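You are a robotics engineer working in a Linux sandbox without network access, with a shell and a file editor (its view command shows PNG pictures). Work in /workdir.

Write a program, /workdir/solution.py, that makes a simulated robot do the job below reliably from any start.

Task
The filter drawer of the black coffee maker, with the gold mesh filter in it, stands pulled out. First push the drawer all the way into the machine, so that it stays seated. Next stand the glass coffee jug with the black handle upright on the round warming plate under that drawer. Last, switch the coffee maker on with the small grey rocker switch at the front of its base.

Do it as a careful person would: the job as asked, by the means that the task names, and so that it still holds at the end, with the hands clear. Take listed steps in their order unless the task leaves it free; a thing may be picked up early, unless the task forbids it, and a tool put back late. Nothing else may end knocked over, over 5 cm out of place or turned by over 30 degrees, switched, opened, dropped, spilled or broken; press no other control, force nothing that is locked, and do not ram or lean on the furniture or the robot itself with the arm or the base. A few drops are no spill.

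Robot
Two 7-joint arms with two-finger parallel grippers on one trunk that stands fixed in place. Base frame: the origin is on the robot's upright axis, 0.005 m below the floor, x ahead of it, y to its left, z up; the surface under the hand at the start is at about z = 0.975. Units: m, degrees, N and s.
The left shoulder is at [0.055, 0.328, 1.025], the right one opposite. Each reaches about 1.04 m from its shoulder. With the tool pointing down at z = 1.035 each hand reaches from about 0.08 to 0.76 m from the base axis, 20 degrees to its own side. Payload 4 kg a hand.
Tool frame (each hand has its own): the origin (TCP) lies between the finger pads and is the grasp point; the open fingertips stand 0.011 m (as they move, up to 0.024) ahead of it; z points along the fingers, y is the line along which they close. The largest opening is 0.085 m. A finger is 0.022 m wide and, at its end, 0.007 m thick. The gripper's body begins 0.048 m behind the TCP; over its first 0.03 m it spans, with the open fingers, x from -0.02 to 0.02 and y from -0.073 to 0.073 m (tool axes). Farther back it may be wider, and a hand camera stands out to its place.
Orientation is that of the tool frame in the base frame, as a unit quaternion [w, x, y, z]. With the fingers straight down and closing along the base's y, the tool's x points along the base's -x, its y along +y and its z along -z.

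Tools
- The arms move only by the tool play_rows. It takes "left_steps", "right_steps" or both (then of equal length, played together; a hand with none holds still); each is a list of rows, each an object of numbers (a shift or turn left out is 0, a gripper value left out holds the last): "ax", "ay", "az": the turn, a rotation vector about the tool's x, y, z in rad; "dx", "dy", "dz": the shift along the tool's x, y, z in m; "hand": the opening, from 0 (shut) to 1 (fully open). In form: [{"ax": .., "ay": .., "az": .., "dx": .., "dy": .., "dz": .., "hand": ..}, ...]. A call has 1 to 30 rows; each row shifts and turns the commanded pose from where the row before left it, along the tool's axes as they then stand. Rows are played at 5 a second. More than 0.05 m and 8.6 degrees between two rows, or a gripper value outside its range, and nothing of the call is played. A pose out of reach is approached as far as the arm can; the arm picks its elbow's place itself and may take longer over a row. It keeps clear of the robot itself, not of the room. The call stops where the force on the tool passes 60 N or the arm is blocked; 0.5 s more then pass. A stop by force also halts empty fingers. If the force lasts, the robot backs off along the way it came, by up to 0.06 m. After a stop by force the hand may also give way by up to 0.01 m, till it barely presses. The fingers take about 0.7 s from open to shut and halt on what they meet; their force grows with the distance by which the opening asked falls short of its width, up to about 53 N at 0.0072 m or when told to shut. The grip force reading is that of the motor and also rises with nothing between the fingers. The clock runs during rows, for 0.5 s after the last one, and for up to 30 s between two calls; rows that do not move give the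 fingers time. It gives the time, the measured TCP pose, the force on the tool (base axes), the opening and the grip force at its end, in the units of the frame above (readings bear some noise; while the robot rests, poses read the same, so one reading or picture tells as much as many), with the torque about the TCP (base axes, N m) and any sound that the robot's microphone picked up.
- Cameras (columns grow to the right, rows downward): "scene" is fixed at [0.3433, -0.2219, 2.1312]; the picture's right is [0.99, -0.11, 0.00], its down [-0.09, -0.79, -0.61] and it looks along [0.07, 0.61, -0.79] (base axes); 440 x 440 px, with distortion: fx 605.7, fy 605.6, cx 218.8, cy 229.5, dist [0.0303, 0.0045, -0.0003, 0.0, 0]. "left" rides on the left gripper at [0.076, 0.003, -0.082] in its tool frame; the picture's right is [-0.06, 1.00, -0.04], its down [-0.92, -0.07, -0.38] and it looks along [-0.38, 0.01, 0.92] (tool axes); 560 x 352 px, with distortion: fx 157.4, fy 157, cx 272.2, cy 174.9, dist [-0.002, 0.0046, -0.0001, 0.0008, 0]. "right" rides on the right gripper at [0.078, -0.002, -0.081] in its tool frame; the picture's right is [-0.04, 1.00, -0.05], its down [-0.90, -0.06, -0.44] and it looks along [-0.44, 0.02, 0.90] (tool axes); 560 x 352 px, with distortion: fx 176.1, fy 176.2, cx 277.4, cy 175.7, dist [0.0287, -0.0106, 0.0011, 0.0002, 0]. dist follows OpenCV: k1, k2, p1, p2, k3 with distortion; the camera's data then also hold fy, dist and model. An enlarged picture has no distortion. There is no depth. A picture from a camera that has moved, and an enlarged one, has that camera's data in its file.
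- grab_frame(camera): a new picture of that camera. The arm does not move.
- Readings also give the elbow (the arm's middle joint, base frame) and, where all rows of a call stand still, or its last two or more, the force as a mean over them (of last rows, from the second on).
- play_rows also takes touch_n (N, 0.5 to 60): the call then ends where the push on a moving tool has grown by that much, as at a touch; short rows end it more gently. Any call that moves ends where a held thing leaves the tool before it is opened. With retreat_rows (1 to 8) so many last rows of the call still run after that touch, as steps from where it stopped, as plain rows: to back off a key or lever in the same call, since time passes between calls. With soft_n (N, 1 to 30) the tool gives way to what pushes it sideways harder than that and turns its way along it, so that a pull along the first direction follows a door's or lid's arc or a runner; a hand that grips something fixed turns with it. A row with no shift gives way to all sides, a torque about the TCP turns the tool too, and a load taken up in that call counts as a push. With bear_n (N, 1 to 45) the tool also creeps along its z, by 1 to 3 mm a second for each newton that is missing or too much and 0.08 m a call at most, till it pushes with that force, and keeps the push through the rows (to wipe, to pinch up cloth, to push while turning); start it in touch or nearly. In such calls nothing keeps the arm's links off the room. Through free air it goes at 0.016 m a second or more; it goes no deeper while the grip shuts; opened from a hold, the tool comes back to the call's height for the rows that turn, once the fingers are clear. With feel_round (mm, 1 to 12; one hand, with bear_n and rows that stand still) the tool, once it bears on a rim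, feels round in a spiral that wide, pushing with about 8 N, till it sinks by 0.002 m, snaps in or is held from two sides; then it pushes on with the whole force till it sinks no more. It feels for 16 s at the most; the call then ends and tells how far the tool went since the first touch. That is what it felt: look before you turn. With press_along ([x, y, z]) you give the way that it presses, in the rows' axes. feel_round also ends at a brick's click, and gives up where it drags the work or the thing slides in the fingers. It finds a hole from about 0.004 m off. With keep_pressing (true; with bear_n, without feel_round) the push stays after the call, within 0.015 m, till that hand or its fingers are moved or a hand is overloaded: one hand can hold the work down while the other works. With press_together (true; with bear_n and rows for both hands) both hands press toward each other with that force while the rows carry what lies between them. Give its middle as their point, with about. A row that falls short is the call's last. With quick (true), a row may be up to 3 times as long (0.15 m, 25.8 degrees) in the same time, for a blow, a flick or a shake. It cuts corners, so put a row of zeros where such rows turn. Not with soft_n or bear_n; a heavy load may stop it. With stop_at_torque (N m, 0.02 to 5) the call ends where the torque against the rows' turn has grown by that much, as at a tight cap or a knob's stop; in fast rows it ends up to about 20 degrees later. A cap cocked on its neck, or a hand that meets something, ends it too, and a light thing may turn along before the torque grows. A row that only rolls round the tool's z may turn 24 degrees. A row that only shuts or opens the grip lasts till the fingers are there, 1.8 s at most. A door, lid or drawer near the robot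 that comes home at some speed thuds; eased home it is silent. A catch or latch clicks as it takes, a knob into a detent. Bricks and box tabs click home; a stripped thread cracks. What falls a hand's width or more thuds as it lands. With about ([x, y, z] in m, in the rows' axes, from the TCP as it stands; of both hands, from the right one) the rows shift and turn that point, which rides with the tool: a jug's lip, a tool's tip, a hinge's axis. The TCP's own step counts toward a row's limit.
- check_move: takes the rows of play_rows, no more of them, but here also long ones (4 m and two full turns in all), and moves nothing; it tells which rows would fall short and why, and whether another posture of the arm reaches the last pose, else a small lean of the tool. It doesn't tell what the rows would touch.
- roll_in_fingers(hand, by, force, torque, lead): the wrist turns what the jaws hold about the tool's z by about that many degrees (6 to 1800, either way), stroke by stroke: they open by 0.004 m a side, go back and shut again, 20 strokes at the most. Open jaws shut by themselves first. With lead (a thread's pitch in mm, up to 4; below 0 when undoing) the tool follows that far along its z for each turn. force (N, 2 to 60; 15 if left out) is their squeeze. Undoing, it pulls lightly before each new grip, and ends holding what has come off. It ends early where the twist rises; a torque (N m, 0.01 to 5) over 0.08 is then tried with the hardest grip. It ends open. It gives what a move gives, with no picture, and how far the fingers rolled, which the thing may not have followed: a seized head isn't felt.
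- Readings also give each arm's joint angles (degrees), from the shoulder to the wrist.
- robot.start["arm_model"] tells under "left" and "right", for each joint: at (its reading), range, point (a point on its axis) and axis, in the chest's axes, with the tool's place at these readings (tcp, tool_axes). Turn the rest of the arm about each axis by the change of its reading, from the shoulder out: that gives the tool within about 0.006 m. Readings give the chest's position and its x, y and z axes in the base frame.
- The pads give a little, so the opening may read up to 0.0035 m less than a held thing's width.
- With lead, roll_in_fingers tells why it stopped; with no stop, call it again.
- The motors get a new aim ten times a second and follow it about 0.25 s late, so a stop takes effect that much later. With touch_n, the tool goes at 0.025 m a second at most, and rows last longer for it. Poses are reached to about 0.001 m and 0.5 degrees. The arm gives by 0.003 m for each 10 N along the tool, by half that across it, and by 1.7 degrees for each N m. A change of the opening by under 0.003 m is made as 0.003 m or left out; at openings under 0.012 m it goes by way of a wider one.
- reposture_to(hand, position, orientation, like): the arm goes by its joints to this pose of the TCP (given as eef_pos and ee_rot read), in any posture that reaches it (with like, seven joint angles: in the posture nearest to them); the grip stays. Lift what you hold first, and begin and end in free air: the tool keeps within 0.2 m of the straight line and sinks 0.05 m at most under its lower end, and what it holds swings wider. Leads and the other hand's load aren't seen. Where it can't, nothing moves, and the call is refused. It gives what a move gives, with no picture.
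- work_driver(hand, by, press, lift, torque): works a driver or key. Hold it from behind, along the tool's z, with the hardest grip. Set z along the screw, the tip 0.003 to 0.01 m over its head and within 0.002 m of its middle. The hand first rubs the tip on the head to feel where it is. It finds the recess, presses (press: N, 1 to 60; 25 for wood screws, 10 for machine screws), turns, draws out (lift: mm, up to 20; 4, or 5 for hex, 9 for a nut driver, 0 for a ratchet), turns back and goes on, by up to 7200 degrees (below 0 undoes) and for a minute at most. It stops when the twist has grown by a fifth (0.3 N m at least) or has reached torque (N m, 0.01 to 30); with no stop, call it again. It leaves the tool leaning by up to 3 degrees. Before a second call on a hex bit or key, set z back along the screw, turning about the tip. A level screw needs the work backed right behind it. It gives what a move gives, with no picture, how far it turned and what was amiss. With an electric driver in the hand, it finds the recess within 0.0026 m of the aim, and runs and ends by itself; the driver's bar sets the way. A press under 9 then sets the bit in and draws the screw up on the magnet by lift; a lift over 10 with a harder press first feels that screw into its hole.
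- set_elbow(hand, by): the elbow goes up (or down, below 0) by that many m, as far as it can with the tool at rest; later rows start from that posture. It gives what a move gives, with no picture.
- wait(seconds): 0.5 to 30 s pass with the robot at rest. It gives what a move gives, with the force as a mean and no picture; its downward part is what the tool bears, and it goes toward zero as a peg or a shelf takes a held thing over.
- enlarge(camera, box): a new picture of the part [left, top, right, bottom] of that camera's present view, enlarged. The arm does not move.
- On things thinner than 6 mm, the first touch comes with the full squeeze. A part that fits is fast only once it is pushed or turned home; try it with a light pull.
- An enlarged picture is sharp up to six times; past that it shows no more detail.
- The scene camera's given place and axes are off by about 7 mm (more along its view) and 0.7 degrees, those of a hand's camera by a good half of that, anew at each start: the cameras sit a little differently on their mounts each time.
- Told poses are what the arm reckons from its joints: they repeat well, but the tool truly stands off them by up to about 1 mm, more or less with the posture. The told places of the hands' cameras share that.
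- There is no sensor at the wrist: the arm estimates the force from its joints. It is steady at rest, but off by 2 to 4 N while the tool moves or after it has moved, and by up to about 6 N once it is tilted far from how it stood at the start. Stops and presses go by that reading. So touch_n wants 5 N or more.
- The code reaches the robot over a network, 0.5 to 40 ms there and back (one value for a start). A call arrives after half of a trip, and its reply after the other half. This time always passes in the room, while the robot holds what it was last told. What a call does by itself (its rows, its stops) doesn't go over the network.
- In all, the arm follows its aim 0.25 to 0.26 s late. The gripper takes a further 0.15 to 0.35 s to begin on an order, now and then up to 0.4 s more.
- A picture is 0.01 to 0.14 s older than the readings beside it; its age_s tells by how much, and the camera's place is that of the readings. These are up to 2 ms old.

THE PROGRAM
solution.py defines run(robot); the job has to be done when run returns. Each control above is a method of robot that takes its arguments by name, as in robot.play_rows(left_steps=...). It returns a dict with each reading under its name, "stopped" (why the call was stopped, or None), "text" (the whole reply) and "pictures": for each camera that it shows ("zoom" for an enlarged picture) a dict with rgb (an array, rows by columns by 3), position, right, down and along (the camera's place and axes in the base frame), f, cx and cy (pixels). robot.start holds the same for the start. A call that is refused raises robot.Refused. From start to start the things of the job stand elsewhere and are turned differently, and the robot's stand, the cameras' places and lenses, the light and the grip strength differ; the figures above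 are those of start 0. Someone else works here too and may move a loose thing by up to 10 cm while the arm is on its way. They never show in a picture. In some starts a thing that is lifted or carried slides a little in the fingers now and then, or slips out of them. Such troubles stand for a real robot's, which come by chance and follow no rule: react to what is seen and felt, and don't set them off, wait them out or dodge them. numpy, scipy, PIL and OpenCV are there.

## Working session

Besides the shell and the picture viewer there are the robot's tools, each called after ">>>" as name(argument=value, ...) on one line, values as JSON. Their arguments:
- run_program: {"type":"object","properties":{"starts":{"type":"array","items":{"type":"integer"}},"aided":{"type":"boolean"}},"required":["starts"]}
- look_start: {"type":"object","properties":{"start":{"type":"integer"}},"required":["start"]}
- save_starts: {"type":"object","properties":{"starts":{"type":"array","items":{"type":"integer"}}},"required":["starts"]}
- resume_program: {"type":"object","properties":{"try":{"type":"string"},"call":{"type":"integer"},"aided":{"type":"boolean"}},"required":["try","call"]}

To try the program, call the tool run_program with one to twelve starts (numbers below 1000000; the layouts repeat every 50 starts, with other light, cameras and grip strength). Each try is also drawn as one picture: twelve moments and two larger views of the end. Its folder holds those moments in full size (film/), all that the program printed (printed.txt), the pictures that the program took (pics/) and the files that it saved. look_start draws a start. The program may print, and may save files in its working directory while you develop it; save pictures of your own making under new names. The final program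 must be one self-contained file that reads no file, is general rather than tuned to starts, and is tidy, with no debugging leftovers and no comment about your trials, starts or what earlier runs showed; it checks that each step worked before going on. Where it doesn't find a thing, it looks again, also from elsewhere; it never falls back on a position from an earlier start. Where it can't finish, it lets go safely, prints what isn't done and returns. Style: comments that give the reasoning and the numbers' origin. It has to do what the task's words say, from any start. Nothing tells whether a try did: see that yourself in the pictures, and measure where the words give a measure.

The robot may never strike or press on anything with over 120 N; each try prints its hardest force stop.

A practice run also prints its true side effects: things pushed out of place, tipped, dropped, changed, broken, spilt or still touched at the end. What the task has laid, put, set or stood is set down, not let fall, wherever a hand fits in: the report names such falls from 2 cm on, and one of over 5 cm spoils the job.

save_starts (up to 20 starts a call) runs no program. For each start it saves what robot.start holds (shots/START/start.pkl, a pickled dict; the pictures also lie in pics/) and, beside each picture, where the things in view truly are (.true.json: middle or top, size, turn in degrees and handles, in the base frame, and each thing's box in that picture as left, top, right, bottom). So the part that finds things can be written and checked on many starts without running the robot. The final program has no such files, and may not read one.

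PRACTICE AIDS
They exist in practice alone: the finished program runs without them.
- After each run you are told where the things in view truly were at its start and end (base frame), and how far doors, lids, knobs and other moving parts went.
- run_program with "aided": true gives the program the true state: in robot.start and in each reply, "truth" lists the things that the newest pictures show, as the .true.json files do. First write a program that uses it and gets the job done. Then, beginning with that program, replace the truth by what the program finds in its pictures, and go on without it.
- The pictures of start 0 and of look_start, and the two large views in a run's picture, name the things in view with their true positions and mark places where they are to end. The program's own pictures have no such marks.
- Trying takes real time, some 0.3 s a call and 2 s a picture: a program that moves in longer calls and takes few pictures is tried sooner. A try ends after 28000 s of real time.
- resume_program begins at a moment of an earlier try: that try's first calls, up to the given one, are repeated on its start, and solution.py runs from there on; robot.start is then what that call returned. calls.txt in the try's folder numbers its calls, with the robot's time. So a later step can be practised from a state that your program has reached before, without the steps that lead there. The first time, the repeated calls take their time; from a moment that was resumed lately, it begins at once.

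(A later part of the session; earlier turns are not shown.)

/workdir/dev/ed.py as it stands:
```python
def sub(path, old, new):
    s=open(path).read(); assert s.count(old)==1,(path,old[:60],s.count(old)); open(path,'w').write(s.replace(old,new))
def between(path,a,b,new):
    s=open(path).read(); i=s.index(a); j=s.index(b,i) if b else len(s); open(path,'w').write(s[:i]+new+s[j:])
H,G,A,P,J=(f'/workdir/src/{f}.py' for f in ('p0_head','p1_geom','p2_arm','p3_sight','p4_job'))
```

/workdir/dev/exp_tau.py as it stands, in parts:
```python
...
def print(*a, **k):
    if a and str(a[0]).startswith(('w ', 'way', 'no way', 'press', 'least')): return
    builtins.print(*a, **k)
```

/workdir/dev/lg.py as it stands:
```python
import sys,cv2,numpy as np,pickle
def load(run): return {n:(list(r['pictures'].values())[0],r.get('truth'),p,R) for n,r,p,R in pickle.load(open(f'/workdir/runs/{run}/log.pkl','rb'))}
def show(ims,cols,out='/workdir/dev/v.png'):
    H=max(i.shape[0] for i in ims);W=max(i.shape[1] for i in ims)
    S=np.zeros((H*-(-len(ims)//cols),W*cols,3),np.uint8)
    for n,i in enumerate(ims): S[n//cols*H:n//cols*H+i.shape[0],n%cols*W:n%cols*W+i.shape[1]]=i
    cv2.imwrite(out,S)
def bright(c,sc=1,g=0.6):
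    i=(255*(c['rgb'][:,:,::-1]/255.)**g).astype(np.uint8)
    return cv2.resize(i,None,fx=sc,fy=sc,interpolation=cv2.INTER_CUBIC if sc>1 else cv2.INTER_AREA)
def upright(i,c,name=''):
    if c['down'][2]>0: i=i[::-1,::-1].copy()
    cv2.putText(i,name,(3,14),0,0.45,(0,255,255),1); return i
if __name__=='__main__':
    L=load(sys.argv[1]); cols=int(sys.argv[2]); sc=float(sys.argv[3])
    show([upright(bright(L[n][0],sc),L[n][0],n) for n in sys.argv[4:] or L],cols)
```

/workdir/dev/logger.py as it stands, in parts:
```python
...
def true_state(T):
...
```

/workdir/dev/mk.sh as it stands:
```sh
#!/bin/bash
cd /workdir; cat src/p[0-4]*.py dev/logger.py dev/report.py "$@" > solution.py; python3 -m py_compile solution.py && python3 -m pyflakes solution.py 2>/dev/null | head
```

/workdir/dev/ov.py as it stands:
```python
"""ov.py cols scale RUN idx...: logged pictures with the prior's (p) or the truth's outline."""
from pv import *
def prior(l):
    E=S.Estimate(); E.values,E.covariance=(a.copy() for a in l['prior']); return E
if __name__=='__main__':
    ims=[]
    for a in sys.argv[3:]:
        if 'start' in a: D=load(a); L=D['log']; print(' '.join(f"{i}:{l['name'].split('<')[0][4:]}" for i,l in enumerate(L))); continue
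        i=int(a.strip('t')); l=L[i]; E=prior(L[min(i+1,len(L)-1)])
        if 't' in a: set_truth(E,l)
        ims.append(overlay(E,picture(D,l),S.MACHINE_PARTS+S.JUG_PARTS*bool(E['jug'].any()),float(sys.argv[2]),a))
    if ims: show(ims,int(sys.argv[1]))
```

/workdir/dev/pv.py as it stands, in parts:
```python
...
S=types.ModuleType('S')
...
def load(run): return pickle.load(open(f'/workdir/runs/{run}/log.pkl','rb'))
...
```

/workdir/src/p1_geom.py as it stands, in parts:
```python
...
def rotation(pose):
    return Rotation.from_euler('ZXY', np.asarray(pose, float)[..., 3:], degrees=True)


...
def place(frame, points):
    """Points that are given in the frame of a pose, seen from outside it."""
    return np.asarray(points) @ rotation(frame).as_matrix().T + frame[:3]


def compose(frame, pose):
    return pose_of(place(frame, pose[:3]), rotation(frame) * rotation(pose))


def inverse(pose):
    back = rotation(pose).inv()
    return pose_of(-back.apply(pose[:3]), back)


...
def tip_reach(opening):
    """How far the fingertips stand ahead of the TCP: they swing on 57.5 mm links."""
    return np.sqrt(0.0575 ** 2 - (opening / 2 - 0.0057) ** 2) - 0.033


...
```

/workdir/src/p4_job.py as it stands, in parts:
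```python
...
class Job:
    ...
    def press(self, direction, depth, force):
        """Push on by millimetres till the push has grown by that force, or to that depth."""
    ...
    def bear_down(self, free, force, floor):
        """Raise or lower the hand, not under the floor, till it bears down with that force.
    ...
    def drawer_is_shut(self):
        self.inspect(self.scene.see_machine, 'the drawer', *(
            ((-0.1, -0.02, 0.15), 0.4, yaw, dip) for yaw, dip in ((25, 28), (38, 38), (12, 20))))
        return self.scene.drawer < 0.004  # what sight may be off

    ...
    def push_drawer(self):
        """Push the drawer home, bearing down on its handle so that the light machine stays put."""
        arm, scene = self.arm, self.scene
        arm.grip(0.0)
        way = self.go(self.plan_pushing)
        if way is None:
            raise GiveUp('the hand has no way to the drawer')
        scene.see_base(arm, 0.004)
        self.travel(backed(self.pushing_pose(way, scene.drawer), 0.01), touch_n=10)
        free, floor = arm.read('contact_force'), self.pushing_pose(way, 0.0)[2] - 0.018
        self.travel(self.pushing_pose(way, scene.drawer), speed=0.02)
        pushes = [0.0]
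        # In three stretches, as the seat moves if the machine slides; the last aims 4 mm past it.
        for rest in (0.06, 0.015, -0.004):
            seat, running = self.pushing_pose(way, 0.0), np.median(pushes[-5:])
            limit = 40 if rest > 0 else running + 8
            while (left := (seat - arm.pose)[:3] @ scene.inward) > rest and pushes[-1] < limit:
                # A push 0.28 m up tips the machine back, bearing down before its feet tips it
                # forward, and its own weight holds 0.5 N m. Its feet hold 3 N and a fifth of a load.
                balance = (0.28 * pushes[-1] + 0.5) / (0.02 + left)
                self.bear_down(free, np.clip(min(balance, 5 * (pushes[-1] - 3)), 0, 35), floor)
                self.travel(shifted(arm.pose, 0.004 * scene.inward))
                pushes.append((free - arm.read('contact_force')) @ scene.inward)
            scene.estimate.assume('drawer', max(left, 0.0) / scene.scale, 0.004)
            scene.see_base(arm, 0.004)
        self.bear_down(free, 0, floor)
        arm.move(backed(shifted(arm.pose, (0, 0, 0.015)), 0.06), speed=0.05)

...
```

```bash
cd /workdir/dev; cat tr.py; OMP_NUM_THREADS=1 timeout 100 python tr.py 038_start28 40 75 1; OMP_NUM_THREADS=1 timeout 300 python replay.py F 038
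```

```text
from pv import *
D=load(sys.argv[1]); m,k,*_=true_state(D['log'][3]['T']); R=S.rotation(m).inv(); np.set_printoptions(precision=1)
for i,t in list(enumerate(D['tr']))[int(sys.argv[2]):int(sys.argv[3]) if len(sys.argv)>3 else None:int(sys.argv[4]) if len(sys.argv)>4 else 1]:
    c=S.place(S.inverse(m),S.place(t['pose'],(-0.011,0,S.tip_reach(t['w']))))/k*1000
    T=t['T']; sw=T.get('coffee maker switch',{})
    print(i,len(t['rows']),*c.round().astype(int),'g%.0f w%.1f'%(t.get('gf',0),t['w']*1e3),'F',*R.apply(-t['F']).round(1),'d',T.get('filter drawer',{}).get('now'),sw.get('now'),*((S.place(S.inverse(m),sw['pivot'])/k*1000).round().astype(int) if sw else ''),t['heard'] or '')
40 1 -82 -3 296 g39 w0.0 F 8.3 0.9 -2.2 d -0.0 -12.0 -93 1 22 thud
41 1 -82 -3 296 g39 w0.0 F 7.1 1.9 -7.9 d -0.0 -12.0 -93 1 22 
42 1 -82 -3 296 g40 w0.0 F 9.7 2.3 -15.6 d -0.0 -12.0 -93 1 22 
43 1 -82 -3 296 g40 w0.0 F 10.4 2.8 -19.3 d -0.0 -12.0 -93 1 22 
44 1 -82 -3 296 g39 w0.0 F 11.4 3.6 -23.3 d -0.0 -12.0 -93 1 22 
45 1 -82 -3 296 g40 w0.0 F 11.8 4.0 -25.0 d -0.0 -12.0 -93 1 22 
46 1 -81 -2 296 g39 w0.0 F 20.7 4.9 -25.2 d -0.0 -12.0 -93 2 22 
47 1 -81 -2 295 g39 w0.0 F 17.4 2.1 -18.4 d -0.0 -12.0 -91 2 22 
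48 1 -79 0 296 g39 w0.0 F 14.2 1.1 -11.9 d -0.0 -12.0 -90 4 22 
49 1 -79 0 295 g39 w0.0 F 13.0 -0.2 -7.6 d -0.0 -12.0 -90 4 22 
50 1 -79 1 296 g39 w0.0 F 11.8 -2.1 -5.6 d -0.0 -12.0 -89 5 23 
51 8 -126 -12 352 g39 w0.0 F -0.5 -1.4 -1.8 d 0.0012 -12.0 -90 4 22 
52 7 -332 -67 349 g40 w0.0 F -0.2 -1.6 -2.3 d 0.0012 -12.0 -90 4 22 
53 3 -342 -69 359 g0 w85.2 F -0.6 -1.1 -2.4 d 0.0012 -12.0 -90 4 22 
54 4 -344 -30 309 g0 w85.2 F -0.4 -0.7 -0.9 d 0.0012 -12.0 -90 4 22 
55 3 -344 -30 309 g0 w85.2 F -0.4 -0.4 -0.9 d 0.0012 -12.0 -90 4 22 
56 3 -341 -29 298 g0 w50.4 F -0.3 -0.5 -0.9 d 0.0012 -12.0 -90 4 22 
57 6 -401 -169 220 g0 w50.4 F -0.1 -1.7 -1.9 d 0.0012 -12.0 -90 4 22 
58 6 -276 -99 195 g0 w50.4 F 0.6 -1.4 -0.7 d 0.0012 -12.0 -90 4 22 
59 3 -276 -101 127 g0 w50.4 F -0.2 -0.3 -2.0 d 0.0012 -12.0 -90 4 22 
60 3 -276 -101 124 g49 w7.6 F 0.4 -0.2 -1.5 d 0.0012 -12.0 -90 4 22 
61 1 -276 -101 136 g49 w7.6 F 0.4 -1.6 3.6 d 0.0012 -12.0 -90 4 22 
62 2 -291 -84 139 g48 w7.6 F 0.4 0.6 3.2 d 0.0012 -12.0 -90 4 22 
63 16 -217 -50 136 g49 w6.8 F 1.3 0.8 1.8 d 0.0012 -12.0 -90 4 22 
64 16 -278 7 136 g49 w6.8 F -0.4 -0.1 2.5 d 0.0012 -12.0 -90 4 22 
65 6 -190 36 138 g49 w6.4 F 1.5 0.6 -0.7 d 0.0012 -12.0 -90 4 22 
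66 1 -189 34 139 g48 w6.4 F 0.4 0.5 1.7 d 0.0012 -12.0 -90 4 22 
67 4 -188 34 133 g49 w6.4 F -0.1 -0.9 0.5 d 0.0012 -12.0 -90 4 22 
68 1 -189 34 133 g48 w6.4 F 0.1 -1.3 -1.7 d 0.0012 -12.0 -90 4 22 
69 1 -189 34 132 g49 w6.4 F 0.4 -1.4 -3.0 d 0.0012 -12.0 -90 4 22 
70 1 -188 34 131 g48 w6.4 F 0.5 -1.9 -4.5 d 0.0012 -12.0 -90 4 22 
71 3 -189 34 135 g0 w50.0 F 0.3 -0.1 -1.0 d 0.0012 -12.0 -90 4 22 
72 4 -189 38 200 g0 w50.0 F 0.5 -0.5 1.5 d 0.0012 -12.0 -90 4 22 
73 3 -189 38 199 g0 w50.0 F 0.5 -0.6 1.6 d 0.0012 -12.0 -90 4 22 
74 6 -277 -56 221 g0 w50.0 F -0.1 -1.8 0.7 d 0.0012 -12.0 -90 4 22 
F 12 ok 11 share [0.79 0.8  0.84] err50/90/100 [1.  4.4 5.5] [0.3 0.7 1.6]
    038/22#20:0.88,6,-1 038/28#16!:0.70,0,-2
```

```bash
cd /workdir/dev; python3 - <<'E'
from ed import *
sub(J,"        self.bear_down(free, 0, floor)\n","        # The push is eased before the load, or the machine would rock and jolt the drawer out.\n        self.press(-scene.inward, 0.01, pushes[-1] - 9)\n        self.bear_down(free, 0, floor)\n")
sub(J,"return self.scene.drawer < 0.004 ","return self.scene.drawer < 0.0025 ")
E
./mk.sh; cat rv.py; OMP_NUM_THREADS=1 timeout 300 python rv.py 1 1.5 038_start28 F16
```

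```text
"""rv.py cols scale RUN KINDidx ...: replay those looks and draw the fit (red: marks off edges)."""
from replay import *
if os.environ.get('SM'): set_smooth(int(os.environ['SM']))
ims=[]; PICS=[]
_fit=S.Estimate.fit
def fit(self,picture,parts): self.pic=picture; return _fit(self,picture,parts)
S.Estimate.fit=fit
for a in sys.argv[3:]:
    if 'start' in a: r=a; continue
    res=one((a[0],r,int(a[1:]))); E=one.sc.last; print(r,a,np.array(res,float),{p:round(E.share([p]),2) for p in set(map(str,E.fitted.parts))})
    ims.append(overlay(E,E.pic,(),float(sys.argv[2]),f'{r} {a}',E.fitted))
show(ims,int(sys.argv[1]))
038_start28 F16 [ 0.    0.7   2.18  0.63 -1.4   0.26 -1.85 12.    0.79  0.  ] {'jug': np.float32(0.87), 'handle': np.float32(0.7), 'machine': np.float32(0.83)}
```

View /workdir/dev/v.png

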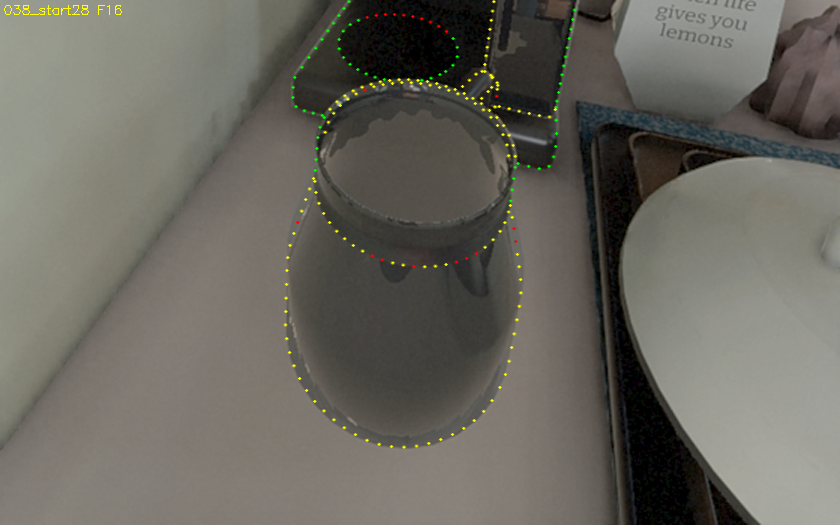

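>>> run_program(starts=[28,31,32,33,34,35,36,37], aided=true)

```text
start 28: the program ran to its end; ended at 245 s after 204 calls; force stops 0; side effects: none; picture: runs/039_start28/film.png
truly, at the start (base frame, m): filter drawer middle [0.627, 0.403, 1.107], slid to 0.1141 (shut 0.0, open 0.119); coffee carafe middle [0.559, 0.347, 0.945], turned 72.0 degrees; warming plate top [0.764, 0.401, 0.916], turned -91.0 degrees; coffee maker switch middle [0.678, 0.402, 0.897], turned to -12.0 degrees (shut -12.0, open 12.0); floral pot lid middle [0.554, 0.132, 0.976], turned -91.0 degrees; glass turntable plate middle [0.565, -0.086, 0.944], turned -91.0 degrees; glass turntable plate middle [0.565, -0.083, 0.934], turned -91.0 degrees; baking sheet middle [0.566, 0.005, 0.917], turned -90.0 degrees; baking sheet middle [0.566, 0.009, 0.906], turned -91.0 degrees; baking sheet middle [0.566, 0.013, 0.894], turned -93.0 degrees; mesh coffee filter middle [0.647, 0.403, 1.121], turned -91.0 degrees; drying mat middle [0.589, -0.013, 0.881], turned -91.0 degrees
truly, at the end (base frame, m): filter drawer middle [0.739, 0.402, 1.107], slid to 0.003 (shut 0.0, open 0.119); coffee carafe middle [0.746, 0.393, 0.983], turned -68.0 degrees; warming plate top [0.765, 0.401, 0.916], turned -92.0 degrees; coffee maker switch middle [0.679, 0.403, 0.898], turned to 12.0 degrees (shut -12.0, open 12.0); floral pot lid middle [0.554, 0.132, 0.976], turned -91.0 degrees; glass turntable plate middle [0.565, -0.086, 0.944], turned -91.0 degrees; glass turntable plate middle [0.565, -0.083, 0.934], turned -91.0 degrees; water tank middle [0.764, 0.291, 1.007], turned -92.0 degrees; baking sheet middle [0.566, 0.005, 0.917], turned -90.0 degrees; baking sheet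 middle [0.566, 0.009, 0.906], turned -91.0 degrees; baking sheet middle [0.566, 0.013, 0.894], turned -93.0 degrees; coffee maker middle [0.795, 0.366, 1.04], turned -92.0 degrees; drying mat middle [0.589, -0.013, 0.881], turned -91.0 degrees; little wooden sign middle [0.803, 0.151, 0.963], turned -91.0 degrees
truly, parts that move: filter drawer slides from 0 (shut) to 119 (open) mm: 114.1 at the start, -0 to 114.1 on the way, 3 at the end; coffee maker switch turns from -12 (shut) to 12 (open) degrees: -12 at the start, -12 to 12 on the way, 12 at the end; towel drawer slides from 0 (shut) to 361 (open) mm: 0 at the start, 0 to 0 on the way, 0 at the end
M84 128/126; M81 127/126; B75; M81 2/3; - 
 turn -147 6mm p90 c11.6; - 
 turn -82 13mm p70 c4.0; - 
 turn -47 13mm p90 c1.9; H89 5,0; J!93; 
 place 203 13mm p39 c3.8; swing R80 -10/-11; 
 sq c0.2 w25 24 149 -90; R81 13/12; M89 2/3;

start 31: the program ran to its end; ended at 278 s after 216 calls; force stops 0; side effects: none; picture: runs/039_start31/film.png
truly, at the start (base frame, m): filter drawer middle [0.579, 0.43, 1.243], slid to 0.1256 (shut 0.0, open 0.134); coffee carafe middle [0.502, 0.41, 1.06], turned -169.0 degrees; coffee maker switch middle [0.634, 0.429, 1.006], turned to -12.0 degrees (shut -12.0, open 12.0); floral pot lid middle [0.493, 0.125, 1.099], turned -91.0 degrees; glass turntable plate middle [0.504, -0.122, 1.06], turned -91.0 degrees; glass turntable plate middle [0.504, -0.117, 1.049], turned -91.0 degrees; mesh coffee filter middle [0.602, 0.429, 1.258], turned -91.0 degrees; plastic bowl lid middle [0.689, -0.418, 1.127], turned 89.0 degrees; stemless wine glass middle [0.717, -0.308, 1.048], turned -59.0 degrees; water tank middle [0.729, 0.302, 1.13], turned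 -91.0 degrees; baking sheet middle [0.506, -0.019, 1.029], turned -90.0 degrees; dish rack middle [0.665, -0.536, 1.064], turned -91.0 degrees; drying mat middle [0.532, -0.038, 0.988], turned -91.0 degrees; baking sheet middle [0.506, -0.014, 1.016], turned -91.0 degrees; round storage lid middle [0.629, -0.596, 1.078], turned -92.0 degrees; baking sheet middle [0.504, -0.009, 1.003], turned -94.0 degrees
truly, at the end (base frame, m): filter drawer middle [0.704, 0.429, 1.243], slid to 0.0 (shut 0.0, open 0.134); coffee carafe middle [0.708, 0.429, 1.103], turned -92.0 degrees; coffee maker switch middle [0.633, 0.431, 1.007], turned to 12.0 degrees (shut -12.0, open 12.0); glass turntable plate middle [0.504, -0.122, 1.06], turned -91.0 degrees; glass turntable plate middle [0.504, -0.117, 1.049], turned -91.0 degrees; floral pot lid middle [0.493, 0.125, 1.099], turned -91.0 degrees; plastic bowl lid middle [0.689, -0.418, 1.127], turned 89.0 degrees; stemless wine glass middle [0.717, -0.308, 1.048], turned -59.0 degrees; baking sheet middle [0.506, -0.019, 1.029], turned -90.0 degrees; dish rack middle [0.665, -0.536, 1.064], turned -91.0 degrees; drying mat middle [0.532, -0.038, 0.988], turned -91.0 degrees; baking sheet middle [0.506, -0.014, 1.016], turned -91.0 degrees; round storage lid middle [0.629, -0.596, 1.078], turned -92.0 degrees; baking sheet middle [0.504, -0.009, 1.003], turned -94.0 degrees; water tank middle [0.727, 0.304, 1.13], turned -92.0 degrees; wooden drain board middle [0.67, -0.534, 0.99], turned -91.0 degrees
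truly, parts that move: filter drawer slides from 0 (shut) to 134 (open) mm: 125.6 at the start, -0 to 125.6 on the way, 0 at the end; coffee maker switch turns from -12 (shut) to 12 (open) degrees: -12 at the start, -12 to 12 on the way, 12 at the end
M81 123/125; M83 125/125; B71; M86 -0/0; - 
 turn 93 7mm p90 c5.9; swing 
 place 180 14mm p39 c2.3; swing STOP stopped in row 3 (left hand): the held thing left the tool; ; Trying again: stopped in row 3 (left hand): the held thing left the tool; the commanded pose is now the measured one
J!100 21,-3; 
 place 180 14mm p39 c1.2; R83 -12/-12; 
 sq c0.5 w44 16 131 -50; 
 sq c0.5 w44 16 131 -50; R84 8/9; 
 sq c0.5 w44 16 131 -50; R86 12/12; M89 0/0;

start 32: the program ran to its end; ended at 275 s after 219 calls; force stops 0; side effects: none; picture: runs/039_start32/film.png
truly, at the start (base frame, m): filter drawer middle [0.537, 0.506, 1.09], slid to 0.1013 (shut 0.0, open 0.119); coffee carafe middle [0.399, 0.48, 0.928], turned 56.0 degrees; warming plate top [0.661, 0.516, 0.899], turned -85.0 degrees; coffee maker switch middle [0.576, 0.509, 0.88], turned to -12.0 degrees (shut -12.0, open 12.0); mesh coffee filter middle [0.557, 0.508, 1.104], turned -85.0 degrees; glass turntable plate middle [0.513, 0.012, 0.925], turned -85.0 degrees; glass turntable plate middle [0.513, 0.015, 0.915], turned -85.0 degrees; floral pot lid middle [0.481, 0.229, 0.959], turned -85.0 degrees; baking sheet middle [0.506, 0.104, 0.897], turned -84.0 degrees; baking sheet middle [0.505, 0.105, 0.886], turned -85.0 degrees; baking sheet middle [0.505, 0.11, 0.875], turned -87.0 degrees; drying mat middle [0.53, 0.087, 0.863], turned -85.0 degrees; water tank middle [0.672, 0.406, 0.99], turned -85.0 degrees; coffee maker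 middle [0.695, 0.485, 1.023], turned -85.0 degrees
truly, at the end (base frame, m): filter drawer middle [0.64, 0.517, 1.09], slid to 0.0014 (shut 0.0, open 0.119); coffee carafe middle [0.643, 0.51, 0.966], turned -63.0 degrees; warming plate top [0.664, 0.519, 0.899], turned -86.0 degrees; coffee maker switch middle [0.578, 0.514, 0.881], turned to 12.0 degrees (shut -12.0, open 12.0); floral pot lid middle [0.481, 0.229, 0.959], turned -85.0 degrees; glass turntable plate middle [0.513, 0.012, 0.925], turned -85.0 degrees; mesh coffee filter middle [0.66, 0.518, 1.104], turned -86.0 degrees; glass turntable plate middle [0.513, 0.015, 0.915], turned -85.0 degrees; water tank middle [0.673, 0.409, 0.99], turned -86.0 degrees; baking sheet middle [0.506, 0.104, 0.897], turned -84.0 degrees; baking sheet middle [0.505, 0.105, 0.886], turned -85.0 degrees; baking sheet middle [0.505, 0.11, 0.875], turned -87.0 degrees; drying mat middle [0.53, 0.087, 0.863], turned -85.0 degrees; coffee maker middle [0.697, 0.487, 1.023], turned -86.0 degrees; little wooden sign middle [0.725, 0.272, 0.951], turned -85.0 degrees; vase of yellow flowers middle [0.8, 0.282, 1.0], turned -85.0 degrees
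truly, parts that move: filter drawer slides from 0 (shut) to 119 (open) mm: 101.3 at the start, -0 to 101.3 on the way, 1.4 at the end; coffee maker switch turns from -12 (shut) to 12 (open) degrees: -12 at the start, -12 to 12 on the way, 12 at the end; cup cupboard left door turns from 0 (shut) to 86 (open) degrees: 0 at the start, 0 to 0 on the way, 0 at the end; towel drawer slides from 0 (shut) to 361 (open) mm: 0 at the start, 0 to 0 on the way, 0 at the end
swing M85 113/113; M85 -3,-1,6,0.4,k-14 114/113; B89 -3,-0,6,0.6,k-14; B91 -2,-0,5,0.6,k-13; M86 1/2; - 
 turn -112 12mm p90 c2.6; 
 turn -112 12mm p90 c2.4; J!100 85,-1; Trying again: the jug has been moved
J!100 85,-1; FJ!49 85,-1; - 
 turn -113 6mm p90 c6.7; swing 
 place 203 12mm p45 c6.3; 
 place 203 12mm p45 c5.8; R80 -12/-12; 
 sq c0.5 w25 32 149 -90; B76; R79 6/5; 
 sq c0.5 w25 32 149 -90; R83 12/12; M88 -2/2;

start 33: the program ran to its end; ended at 232 s after 180 calls; force stops 0; side effects: none; picture: runs/039_start33/film.png
truly, at the start (base frame, m): filter drawer middle [0.649, 0.397, 1.086], slid to 0.1081 (shut 0.0, open 0.117); coffee carafe middle [0.527, 0.442, 0.926], turned 90.0 degrees; warming plate top [0.779, 0.383, 0.898], turned -96.0 degrees; coffee maker switch middle [0.696, 0.392, 0.878], turned to -12.0 degrees (shut -12.0, open 12.0); glass turntable plate middle [0.544, -0.079, 0.925], turned -96.0 degrees; glass turntable plate middle [0.544, -0.075, 0.916], turned -96.0 degrees; floral pot lid middle [0.551, 0.135, 0.957], turned -96.0 degrees; mesh coffee filter middle [0.669, 0.395, 1.099], turned -96.0 degrees; baking sheet middle [0.553, 0.011, 0.899], turned -94.0 degrees; baking sheet middle [0.553, 0.015, 0.887], turned -96.0 degrees; baking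 sheet middle [0.552, 0.02, 0.875], turned -98.0 degrees; drying mat middle [0.574, -0.008, 0.862], turned -96.0 degrees
truly, at the end (base frame, m): filter drawer middle [0.759, 0.386, 1.086], slid to 0.0 (shut 0.0, open 0.117); coffee carafe middle [0.762, 0.385, 0.963], turned -96.0 degrees; warming plate top [0.781, 0.384, 0.898], turned -97.0 degrees; coffee maker switch middle [0.698, 0.393, 0.879], turned to 12.0 degrees (shut -12.0, open 12.0); floral pot lid middle [0.551, 0.135, 0.957], turned -96.0 degrees; glass turntable plate middle [0.544, -0.079, 0.925], turned -96.0 degrees; glass turntable plate middle [0.544, -0.075, 0.916], turned -96.0 degrees; baking sheet middle [0.553, 0.011, 0.899], turned -94.0 degrees; water tank middle [0.771, 0.275, 0.987], turned -97.0 degrees; baking sheet middle [0.553, 0.015, 0.887], turned -96.0 degrees; baking sheet middle [0.552, 0.02, 0.875], turned -98.0 degrees; drying mat middle [0.574, -0.008, 0.862], turned -96.0 degrees; coffee maker middle [0.808, 0.346, 1.019], turned -97.0 degrees; little wooden sign middle [0.797, 0.136, 0.949], turned -96.0 degrees
truly, parts that move: filter drawer slides from 0 (shut) to 117 (open) mm: 108.1 at the start, -0 to 108.1 on the way, 0 at the end; coffee maker switch turns from -12 (shut) to 12 (open) degrees: -12 at the start, -12 to 12 on the way, 12 at the end; cup cupboard left door turns from 0 (shut) to 86 (open) degrees: 0 at the start, 0 to 0 on the way, 0 at the end; towel drawer slides from 0 (shut) to 356 (open) mm: 0 at the start, 0 to 0 on the way, 0 at the end
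swing M89 122/123; M90 123/123; M77 -3/0; - 
 turn -186 6mm p90 c9.4; swing 
 place 180 12mm p39 c3.1; swing R82 -11/-12; 
 sq c0.6 w43 8 137 -50; R82 12/12; M88 -1/0;

start 34: the program ran to its end; ended at 296 s after 229 calls; force stops 0; side effects: none; picture: runs/039_start34/film.png
truly, at the start (base frame, m): filter drawer middle [0.569, 0.481, 1.091], slid to 0.1167 (shut 0.0, open 0.119); coffee carafe middle [0.46, 0.43, 0.929], turned -96.0 degrees; warming plate top [0.708, 0.494, 0.9], turned -85.0 degrees; coffee maker switch middle [0.622, 0.486, 0.881], turned to -12.0 degrees (shut -12.0, open 12.0); mesh coffee filter middle [0.589, 0.482, 1.105], turned -85.0 degrees; glass turntable plate middle [0.565, -0.012, 0.927], turned -85.0 degrees; glass turntable plate middle [0.565, -0.008, 0.917], turned -85.0 degrees; floral pot lid middle [0.53, 0.204, 0.961], turned -85.0 degrees; baking sheet middle [0.557, 0.079, 0.9], turned -83.0 degrees; baking sheet middle [0.556, 0.083, 0.888], turned -85.0 degrees; baking sheet middle [0.556, 0.086, 0.877], turned -87.0 degrees; drying mat middle [0.582, 0.064, 0.864], turned -85.0 degrees
truly, at the end (base frame, m): filter drawer middle [0.684, 0.492, 1.091], slid to 0.0014 (shut 0.0, open 0.119); coffee carafe middle [0.686, 0.482, 0.967], turned -63.0 degrees; warming plate top [0.709, 0.495, 0.9], turned -85.0 degrees; coffee maker switch middle [0.623, 0.487, 0.882], turned to 12.0 degrees (shut -12.0, open 12.0); floral pot lid middle [0.53, 0.204, 0.961], turned -85.0 degrees; mesh coffee filter middle [0.705, 0.494, 1.105], turned -85.0 degrees; glass turntable plate middle [0.565, -0.012, 0.927], turned -85.0 degrees; glass turntable plate middle [0.565, -0.008, 0.917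], turned -85.0 degrees; water tank middle [0.72, 0.385, 0.99], turned -85.0 degrees; baking sheet middle [0.557, 0.079, 0.9], turned -83.0 degrees; baking sheet middle [0.556, 0.083, 0.888], turned -85.0 degrees; baking sheet middle [0.556, 0.086, 0.877], turned -87.0 degrees; coffee maker middle [0.742, 0.463, 1.024], turned -85.0 degrees; drying mat middle [0.582, 0.064, 0.864], turned -85.0 degrees; little wooden sign middle [0.775, 0.251, 0.946], turned -85.0 degrees
truly, parts that move: filter drawer slides from 0 (shut) to 119 (open) mm: 116.7 at the start, -0 to 116.7 on the way, 1.4 at the end; coffee maker switch turns from -12 (shut) to 12 (open) degrees: -12 at the start, -12 to 12 on the way, 12 at the end; cup cupboard left door turns from 0 (shut) to 86 (open) degrees: 0 at the start, 0 to 0 on the way, 0 at the end; towel drawer slides from 0 (shut) to 361 (open) mm: 0 at the start, 0 to 0 on the way, 0 at the end
swing M84 -1,-5,3,-0.1,k-11 129/130; M81 -4,-4,5,0.1,k-14 130/130; B75 -4,-3,5,-0.2,k-14; M78 1/2; - 
 turn 41 12mm p90 c2.9; swing Trying again: the fingers missed the jug
J!100 63,-0; - 
 turn 41 12mm p90 c1.7; 
 place 203 12mm p39 c3.5; swing R80 -12/-12; 
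 sq c0.2 w25 24 149 -90; swing B75; R79 2/1; 
 sq c0.1 w25 16 149 -90; R86 12/12; swing M76 -5/2;

start 35: the program ran to its end; ended at 237 s after 202 calls; force stops 0; side effects: none; picture: runs/039_start35/film.png
truly, at the start (base frame, m): filter drawer middle [0.531, 0.441, 1.116], slid to 0.1196 (shut 0.0, open 0.12); coffee carafe middle [0.472, 0.42, 0.952], turned -174.0 degrees; warming plate top [0.674, 0.442, 0.923], turned -90.0 degrees; coffee maker switch middle [0.588, 0.442, 0.903], turned to -12.0 degrees (shut -12.0, open 12.0); plastic bowl lid middle [0.658, -0.321, 1.013], turned 90.0 degrees; round storage lid middle [0.61, -0.479, 0.968], turned -90.0 degrees; mesh coffee filter middle [0.552, 0.441, 1.13], turned -90.0 degrees; dish rack middle [0.64, -0.426, 0.954], turned -90.0 degrees; glass turntable plate middle [0.485, -0.056, 0.952], turned -90.0 degrees; glass turntable plate middle [0.485, -0.052, 0.942], turned -90.0 degrees; dishwasher latch middle [0.307, -0.266, 0.776], slid to 0.0 (shut 0.0, open 0.053); stemless wine glass middle [0.67, -0.229, 0.941], turned -87.0 degrees; wooden drain board middle [0.645, -0.424, 0.889], turned -90.0 degrees; tub lid middle [0.702, -0.473, 0.976], turned -90.0 degrees; floral pot lid middle [0.469, 0.166, 0.986], turned -90.0 degrees; lid middle [0.747, -0.218, 0.98], turned -89.0 degrees
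truly, at the end (base frame, m): filter drawer middle [0.651, 0.443, 1.116], slid to 0.0009 (shut 0.0, open 0.12); coffee carafe middle [0.655, 0.434, 0.991], turned -66.0 degrees; warming plate top [0.675, 0.443, 0.923], turned -90.0 degrees; coffee maker switch middle [0.589, 0.443, 0.904], turned to 12.0 degrees (shut -12.0, open 12.0); floral pot lid middle [0.469, 0.166, 0.986], turned -90.0 degrees; plastic bowl lid middle [0.658, -0.321, 1.013], turned 90.0 degrees; round storage lid middle [0.61, -0.479, 0.968], turned -90.0 degrees; dish rack middle [0.64, -0.426, 0.954], turned -90.0 degrees; mesh coffee filter middle [0.671, 0.442, 1.13], turned -90.0 degrees; glass turntable plate middle [0.485, -0.056, 0.952], turned -90.0 degrees; glass turntable plate middle [0.485, -0.052, 0.942], turned -90.0 degrees; dishwasher latch middle [0.307, -0.266, 0.776], slid to 0.0 (shut 0.0, open 0.053); water tank middle [0.677, 0.331, 1.015], turned -90.0 degrees; stemless wine glass middle [0.67, -0.229, 0.941], turned -87.0 degrees; wooden drain board middle [0.645, -0.424, 0.889], turned -90.0 degrees; tub lid middle [0.702, -0.473, 0.976], turned -90.0 degrees
truly, parts that move: filter drawer slides from 0 (shut) to 120 (open) mm: 119.6 at the start, -0 to 119.6 on the way, 0.9 at the end; coffee maker switch turns from -12 (shut) to 12 (open) degrees: -12 at the start, -12 to 12 on the way, 12 at the end; dishwasher latch slides from 0 (shut) to 53 (open) mm: 0 at the start, 0 to 0 on the way, 0 at the end; cup cupboard left door turns from 0 (shut) to 86 (open) degrees: 0 at the start, 0 to 0 on the way, 0 at the end; towel drawer slides from 0 (shut) to 366 (open) mm: -0 at the start, -0 to -0 on the way, -0 at the end
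M84 132/131; M75 133/131; B!62; B73; M84 1/1; - 
 turn 114 6mm p90 c6.5; swing 
 place 203 13mm p45 c4.2; swing R83 -10/-12; 
 sq c0.2 w26 24 149 -90; R86 13/12; M89 0/1;

start 36: the program ran to its end; ended at 242 s after 206 calls; force stops 0; side effects: none; picture: runs/039_start36/film.png
truly, at the start (base frame, m): filter drawer middle [0.572, 0.418, 1.118], slid to 0.117 (shut 0.0, open 0.122); coffee carafe middle [0.398, 0.381, 0.952], turned 32.0 degrees; warming plate top [0.712, 0.412, 0.923], turned -92.0 degrees; coffee maker switch middle [0.624, 0.416, 0.903], turned to -12.0 degrees (shut -12.0, open 12.0); plastic bowl lid middle [0.664, -0.359, 1.013], turned 88.0 degrees; glass turntable plate middle [0.5, -0.082, 0.95], turned -92.0 degrees; round storage lid middle [0.608, -0.527, 0.968], turned -92.0 degrees; glass turntable plate middle [0.5, -0.078, 0.939], turned -92.0 degrees; mesh coffee filter middle [0.592, 0.417, 1.132], turned -92.0 degrees; dish rack middle [0.641, -0.464, 0.954], turned -92.0 degrees; stemless wine glass middle [0.664, -0.25, 0.941], turned -92.0 degrees; dishwasher latch middle [0.311, -0.288, 0.774], slid to 0.0 (shut 0.0, open 0.054); wooden drain board middle [0.646, -0.462, 0.888], turned -92.0 degrees; tub lid middle [0.701, -0.513, 0.976], turned -92.0 degrees; lid middle [0.758, -0.258, 0.98], turned -92.0 degrees; floral pot lid middle [0.494, 0.143, 0.985], turned -92.0 degrees
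truly, at the end (base frame, m): filter drawer middle [0.689, 0.414, 1.118], slid to 0.0001 (shut 0.0, open 0.122); coffee carafe middle [0.69, 0.406, 0.991], turned -69.0 degrees; warming plate top [0.713, 0.413, 0.923], turned -92.0 degrees; coffee maker switch middle [0.625, 0.416, 0.903], turned to 10.0 degrees (shut -12.0, open 12.0); floral pot lid middle [0.494, 0.143, 0.985], turned -92.0 degrees; plastic bowl lid middle [0.664, -0.359, 1.013], turned 88.0 degrees; glass turntable plate middle [0.5, -0.082, 0.95], turned -92.0 degrees; mesh coffee filter middle [0.71, 0.413, 1.132], turned -92.0 degrees; round storage lid middle [0.608, -0.527, 0.968], turned -92.0 degrees; glass turntable plate middle [0.5, -0.078, 0.939], turned -92.0 degrees; dish rack middle [0.641, -0.464, 0.954], turned -92.0 degrees; water tank middle [0.71, 0.3, 1.015], turned -92.0 degrees; stemless wine glass middle [0.664, -0.25, 0.941], turned -92.0 degrees; dishwasher latch middle [0.311, -0.288, 0.774], slid to 0.0 (shut 0.0, open 0.054); wooden drain board middle [0.646, -0.462, 0.888], turned -92.0 degrees; baking sheet middle [0.504, 0.014, 0.921], turned -91.0 degrees
truly, parts that move: filter drawer slides from 0 (shut) to 122 (open) mm: 117 at the start, -0 to 117 on the way, 0.1 at the end; coffee maker switch turns from -12 (shut) to 12 (open) degrees: -12 at the start, -12 to 10 on the way, 10 at the end; dishwasher latch slides from 0 (shut) to 54 (open) mm: 0 at the start, 0 to 0 on the way, 0 at the end; towel drawer slides from 0 (shut) to 370 (open) mm: 0 at the start, 0 to 0 on the way, 0 at the end
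M90 126/127; M87 127/127; M86 -0/0; - 
 turn -94 13mm p90 c2.7; STOP stopped in row 2 (left hand): the force on the tool changed ; Trying again: stopped in row 2 (left hand): the force on the tool changed by as much as was asked; the commanded pose now lies on the row's line, as far along as the tool got
J!100 89,-0; FJ!62 89,-0; - 
 turn -94 13mm p90 c2.8; 
 place 203 13mm p39 c3.8; swing 
 place 203 13mm p39 c2.5; R82 -12/-12; 
 sq c0.2 w26 24 149 -90; B74; R86 12/10; M88 1/0;

start 37: the program ran to its end; ended at 228 s after 211 calls; force stops 0; side effects: none; picture: runs/039_start37/film.png
truly, at the start (base frame, m): filter drawer middle [0.858, -0.139, 1.232], slid to 0.1277 (shut 0.0, open 0.133); coffee carafe middle [0.695, -0.018, 1.051], turned -55.0 degrees; coffee maker switch middle [0.902, -0.176, 0.997], turned to -12.0 degrees (shut -12.0, open 12.0); baking sheet middle [0.53, -0.447, 1.018], turned -128.0 degrees; glass turntable plate middle [0.466, -0.526, 1.048], turned -129.0 degrees; glass turntable plate middle [0.468, -0.523, 1.037], turned -129.0 degrees; baking sheet middle [0.533, -0.444, 1.005], turned -129.0 degrees; baking sheet middle [0.535, -0.441, 0.993], turned -131.0 degrees; floral pot lid middle [0.608, -0.328, 1.084], turned -129.0 degrees; drying mat middle [0.537, -0.479, 0.979], turned -129.0 degrees; dishwasher latch middle [0.165, -0.58, 0.856], slid to 0.0 (shut 0.0, open 0.059)
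truly, at the end (base frame, m): filter drawer middle [0.953, -0.22, 1.232], slid to 0.0 (shut 0.0, open 0.133); coffee carafe middle [0.949, -0.233, 1.093], turned -99.0 degrees; coffee maker switch middle [0.899, -0.175, 0.998], turned to 12.0 degrees (shut -12.0, open 12.0); floral pot lid middle [0.608, -0.328, 1.084], turned -129.0 degrees; water tank middle [0.897, -0.333, 1.12], turned -129.0 degrees; coffee maker middle [0.976, -0.287, 1.157], turned -129.0 degrees
truly, parts that move: filter drawer slides from 0 (shut) to 133 (open) mm: 127.7 at the start, -0 to 127.7 on the way, 0 at the end; coffee maker switch turns from -12 (shut) to 12 (open) degrees: -12 at the start, -12 to 12 on the way, 12 at the end; dishwasher latch slides from 0 (shut) to 59 (open) mm: 0 at the start, 0 to 0 on the way, 0 at the end; towel drawer slides from 0 (shut) to 404 (open) mm: 0 at the start, 0 to 0 on the way, 0 at the end
swing M71 121/127; M80 127/127; M89 127/127; M92 0/0; - 
 turn -45 14mm p55 c6.6; 
 place 210 14mm p30 c2.0; R78 -12/-12; 
 sq c0.1 w25 32 137 120; R84 12/12; M88 0/0;
```

```bash
cd /workdir/dev; cat > td.py <<'E'
"""td.py n RUN...: the last n calls of each drawer push."""
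from pv import *
n=int(sys.argv[1])
for r in sys.argv[2:]:
  for p in sorted(glob.glob(f'/workdir/runs/{r}*/log.pkl')):
    D=load(p.split('/')[-2]); m,k,*_=true_state(D['log'][3]['T']); R=S.rotation(m).inv(); T=D['tr']; print(p.split('/')[-2])
    tip=lambda t:S.place(S.inverse(m),S.place(t['pose'],(-0.011,0,S.tip_reach(t['w']))))/k*1000
    near=[i for i,t in enumerate(T) if t['w']<0.002 and tip(t)[0]>-88 and tip(t)[2]>270]
    for i in range(near[-1]+2-n,near[-1]+2):
        t=T[i]; H=S.compose(S.inverse(m),t['pose'])
        print(' ',i,*tip(t).round(1),'y%.0f p%.1f F'%(S.rotation(H).as_euler('ZYZ',degrees=True)[0],S.rotation(H).as_euler('ZYZ',degrees=True)[1]-90),*R.apply(-t['F']).round(1),'d',t['T'].get('filter drawer',{}).get('now'),t['heard'] or '')
E
OMP_NUM_THREADS=1 timeout 100 python td.py 17 039_start28;OMP_NUM_THREADS=1 timeout 100 python td.py 10 039_start32 039_start34 039_start35
```

```text
039_start28
  39 -80.4 -0.6 295.7 y10 p37.1 F 12.1 0.2 -16.9 d -0.0 
  40 -80.7 -0.8 295.6 y10 p36.6 F 11.2 0.9 -23.1 d -0.0 
  41 -80.7 -0.7 295.6 y10 p36.4 F 12.4 1.8 -27.5 d -0.0 
  42 -80.7 -0.7 295.6 y10 p36.2 F 13.0 2.5 -30.8 d -0.0 
  43 -80.4 -0.7 295.5 y10 p36.2 F 22.8 3.0 -30.9 d -0.0 
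  44 -80.3 -0.6 295.5 y10 p36.1 F 20.6 3.6 -30.9 d -0.0 
  45 -80.3 -0.6 295.5 y10 p36.0 F 17.9 3.2 -30.5 d -0.0 
  46 -80.3 -0.6 295.5 y10 p36.0 F 15.3 2.6 -30.2 d -0.0 
  47 -80.4 -0.6 295.5 y10 p35.9 F 12.6 2.3 -30.0 d -0.0 
  48 -80.4 -0.6 295.5 y10 p35.9 F 10.1 1.8 -29.7 d -0.0 
  49 -80.4 -0.5 295.4 y10 p35.9 F 7.4 1.3 -29.4 d -0.0 
  50 -80.3 -0.5 295.5 y10 p36.0 F 5.8 -0.2 -21.9 d -0.0 
  51 -80.3 -0.6 295.5 y10 p36.6 F 5.2 -0.8 -15.0 d -0.0 
  52 -80.3 -0.6 295.5 y10 p37.1 F 3.9 -2.1 -10.7 d -0.0 
  53 -80.4 -0.6 295.5 y10 p37.7 F 4.5 -2.0 -5.7 d -0.0 
  54 -80.4 -0.6 295.5 y10 p37.9 F 4.3 -2.0 -4.2 d -0.0 
  55 -131.2 -12.9 352.1 y10 p38.3 F -0.3 -2.6 -2.0 d 0.003 
039_start32
  44 -79.2 -9.6 296.8 y2 p36.0 F 15.4 -2.4 -26.6 d -0.0 
  45 -79.2 -9.7 296.8 y1 p36.0 F 12.8 -2.4 -26.5 d -0.0 
  46 -79.2 -9.7 296.8 y1 p36.0 F 10.5 -2.6 -26.4 d -0.0 
  47 -79.2 -9.7 296.8 y1 p36.0 F 7.7 -2.9 -24.7 d -0.0 
  48 -79.1 -9.6 296.8 y1 p36.1 F 7.4 -3.4 -18.8 d -0.0 
  49 -79.2 -9.7 296.8 y1 p36.7 F 7.0 -3.4 -13.3 d -0.0 
  50 -79.1 -9.6 296.8 y1 p37.3 F 6.2 -4.0 -7.4 d -0.0 
  51 -79.2 -9.5 296.8 y1 p37.6 F 5.4 -4.0 -5.1 d -0.0 
  52 -79.2 -9.6 296.8 y1 p37.7 F 5.3 -4.0 -3.8 d -0.0 
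  53 -130.9 -12.3 352.3 y1 p37.9 F -1.1 -1.9 -1.2 d 0.0014 
039_start34
  46 -81.7 -14.5 296.5 y-0 p36.3 F 15.4 1.4 -21.8 d -0.0 
  47 -81.7 -14.5 296.5 y-0 p36.3 F 13.0 1.4 -21.7 d -0.0 
  48 -81.7 -14.5 296.5 y-0 p36.3 F 10.6 1.4 -21.4 d -0.0 
  49 -81.7 -14.5 296.6 y-0 p36.2 F 8.0 1.3 -21.3 d -0.0 
  50 -81.7 -14.5 296.4 y-0 p36.4 F 7.2 0.7 -14.8 d -0.0 
  51 -81.7 -14.4 296.5 y-0 p37.0 F 4.8 1.6 -8.8 d -0.0 
  52 -81.8 -14.4 296.4 y-0 p37.4 F 4.1 0.4 -5.5 d -0.0 
  53 -81.8 -14.4 296.4 y-0 p37.6 F 3.5 0.4 -3.0 d -0.0 
  54 -81.8 -14.4 296.5 y-1 p37.9 F 3.0 0.7 -0.9 d -0.0 
  55 -133.3 -13.9 352.1 y-1 p38.1 F -0.0 1.8 0.5 d 0.0014 
039_start35
  66 -81.0 -11.6 294.7 y1 p35.4 F 15.9 3.5 -33.5 d -0.0 
  67 -81.0 -11.6 294.7 y1 p35.4 F 13.3 3.6 -33.3 d -0.0 
  68 -81.0 -11.6 294.7 y1 p35.4 F 10.7 3.5 -33.3 d -0.0 
  69 -80.9 -11.5 294.7 y1 p35.5 F 10.3 3.0 -26.0 d -0.0 
  70 -80.9 -11.5 294.7 y1 p35.7 F 10.2 3.2 -19.6 d -0.0 
  71 -80.9 -11.5 294.7 y1 p36.4 F 8.0 2.9 -14.1 d -0.0 
  72 -81.0 -11.5 294.7 y0 p37.0 F 7.5 1.7 -8.8 d -0.0 
  73 -81.1 -11.5 294.6 y0 p37.4 F 6.6 0.4 -4.6 d -0.0 
  74 -81.3 -11.3 294.7 y0 p37.5 F 6.8 1.5 -3.6 d -0.0 
  75 -131.4 -12.0 348.8 y0 p37.7 F 1.0 1.3 1.8 d 0.0009 
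```

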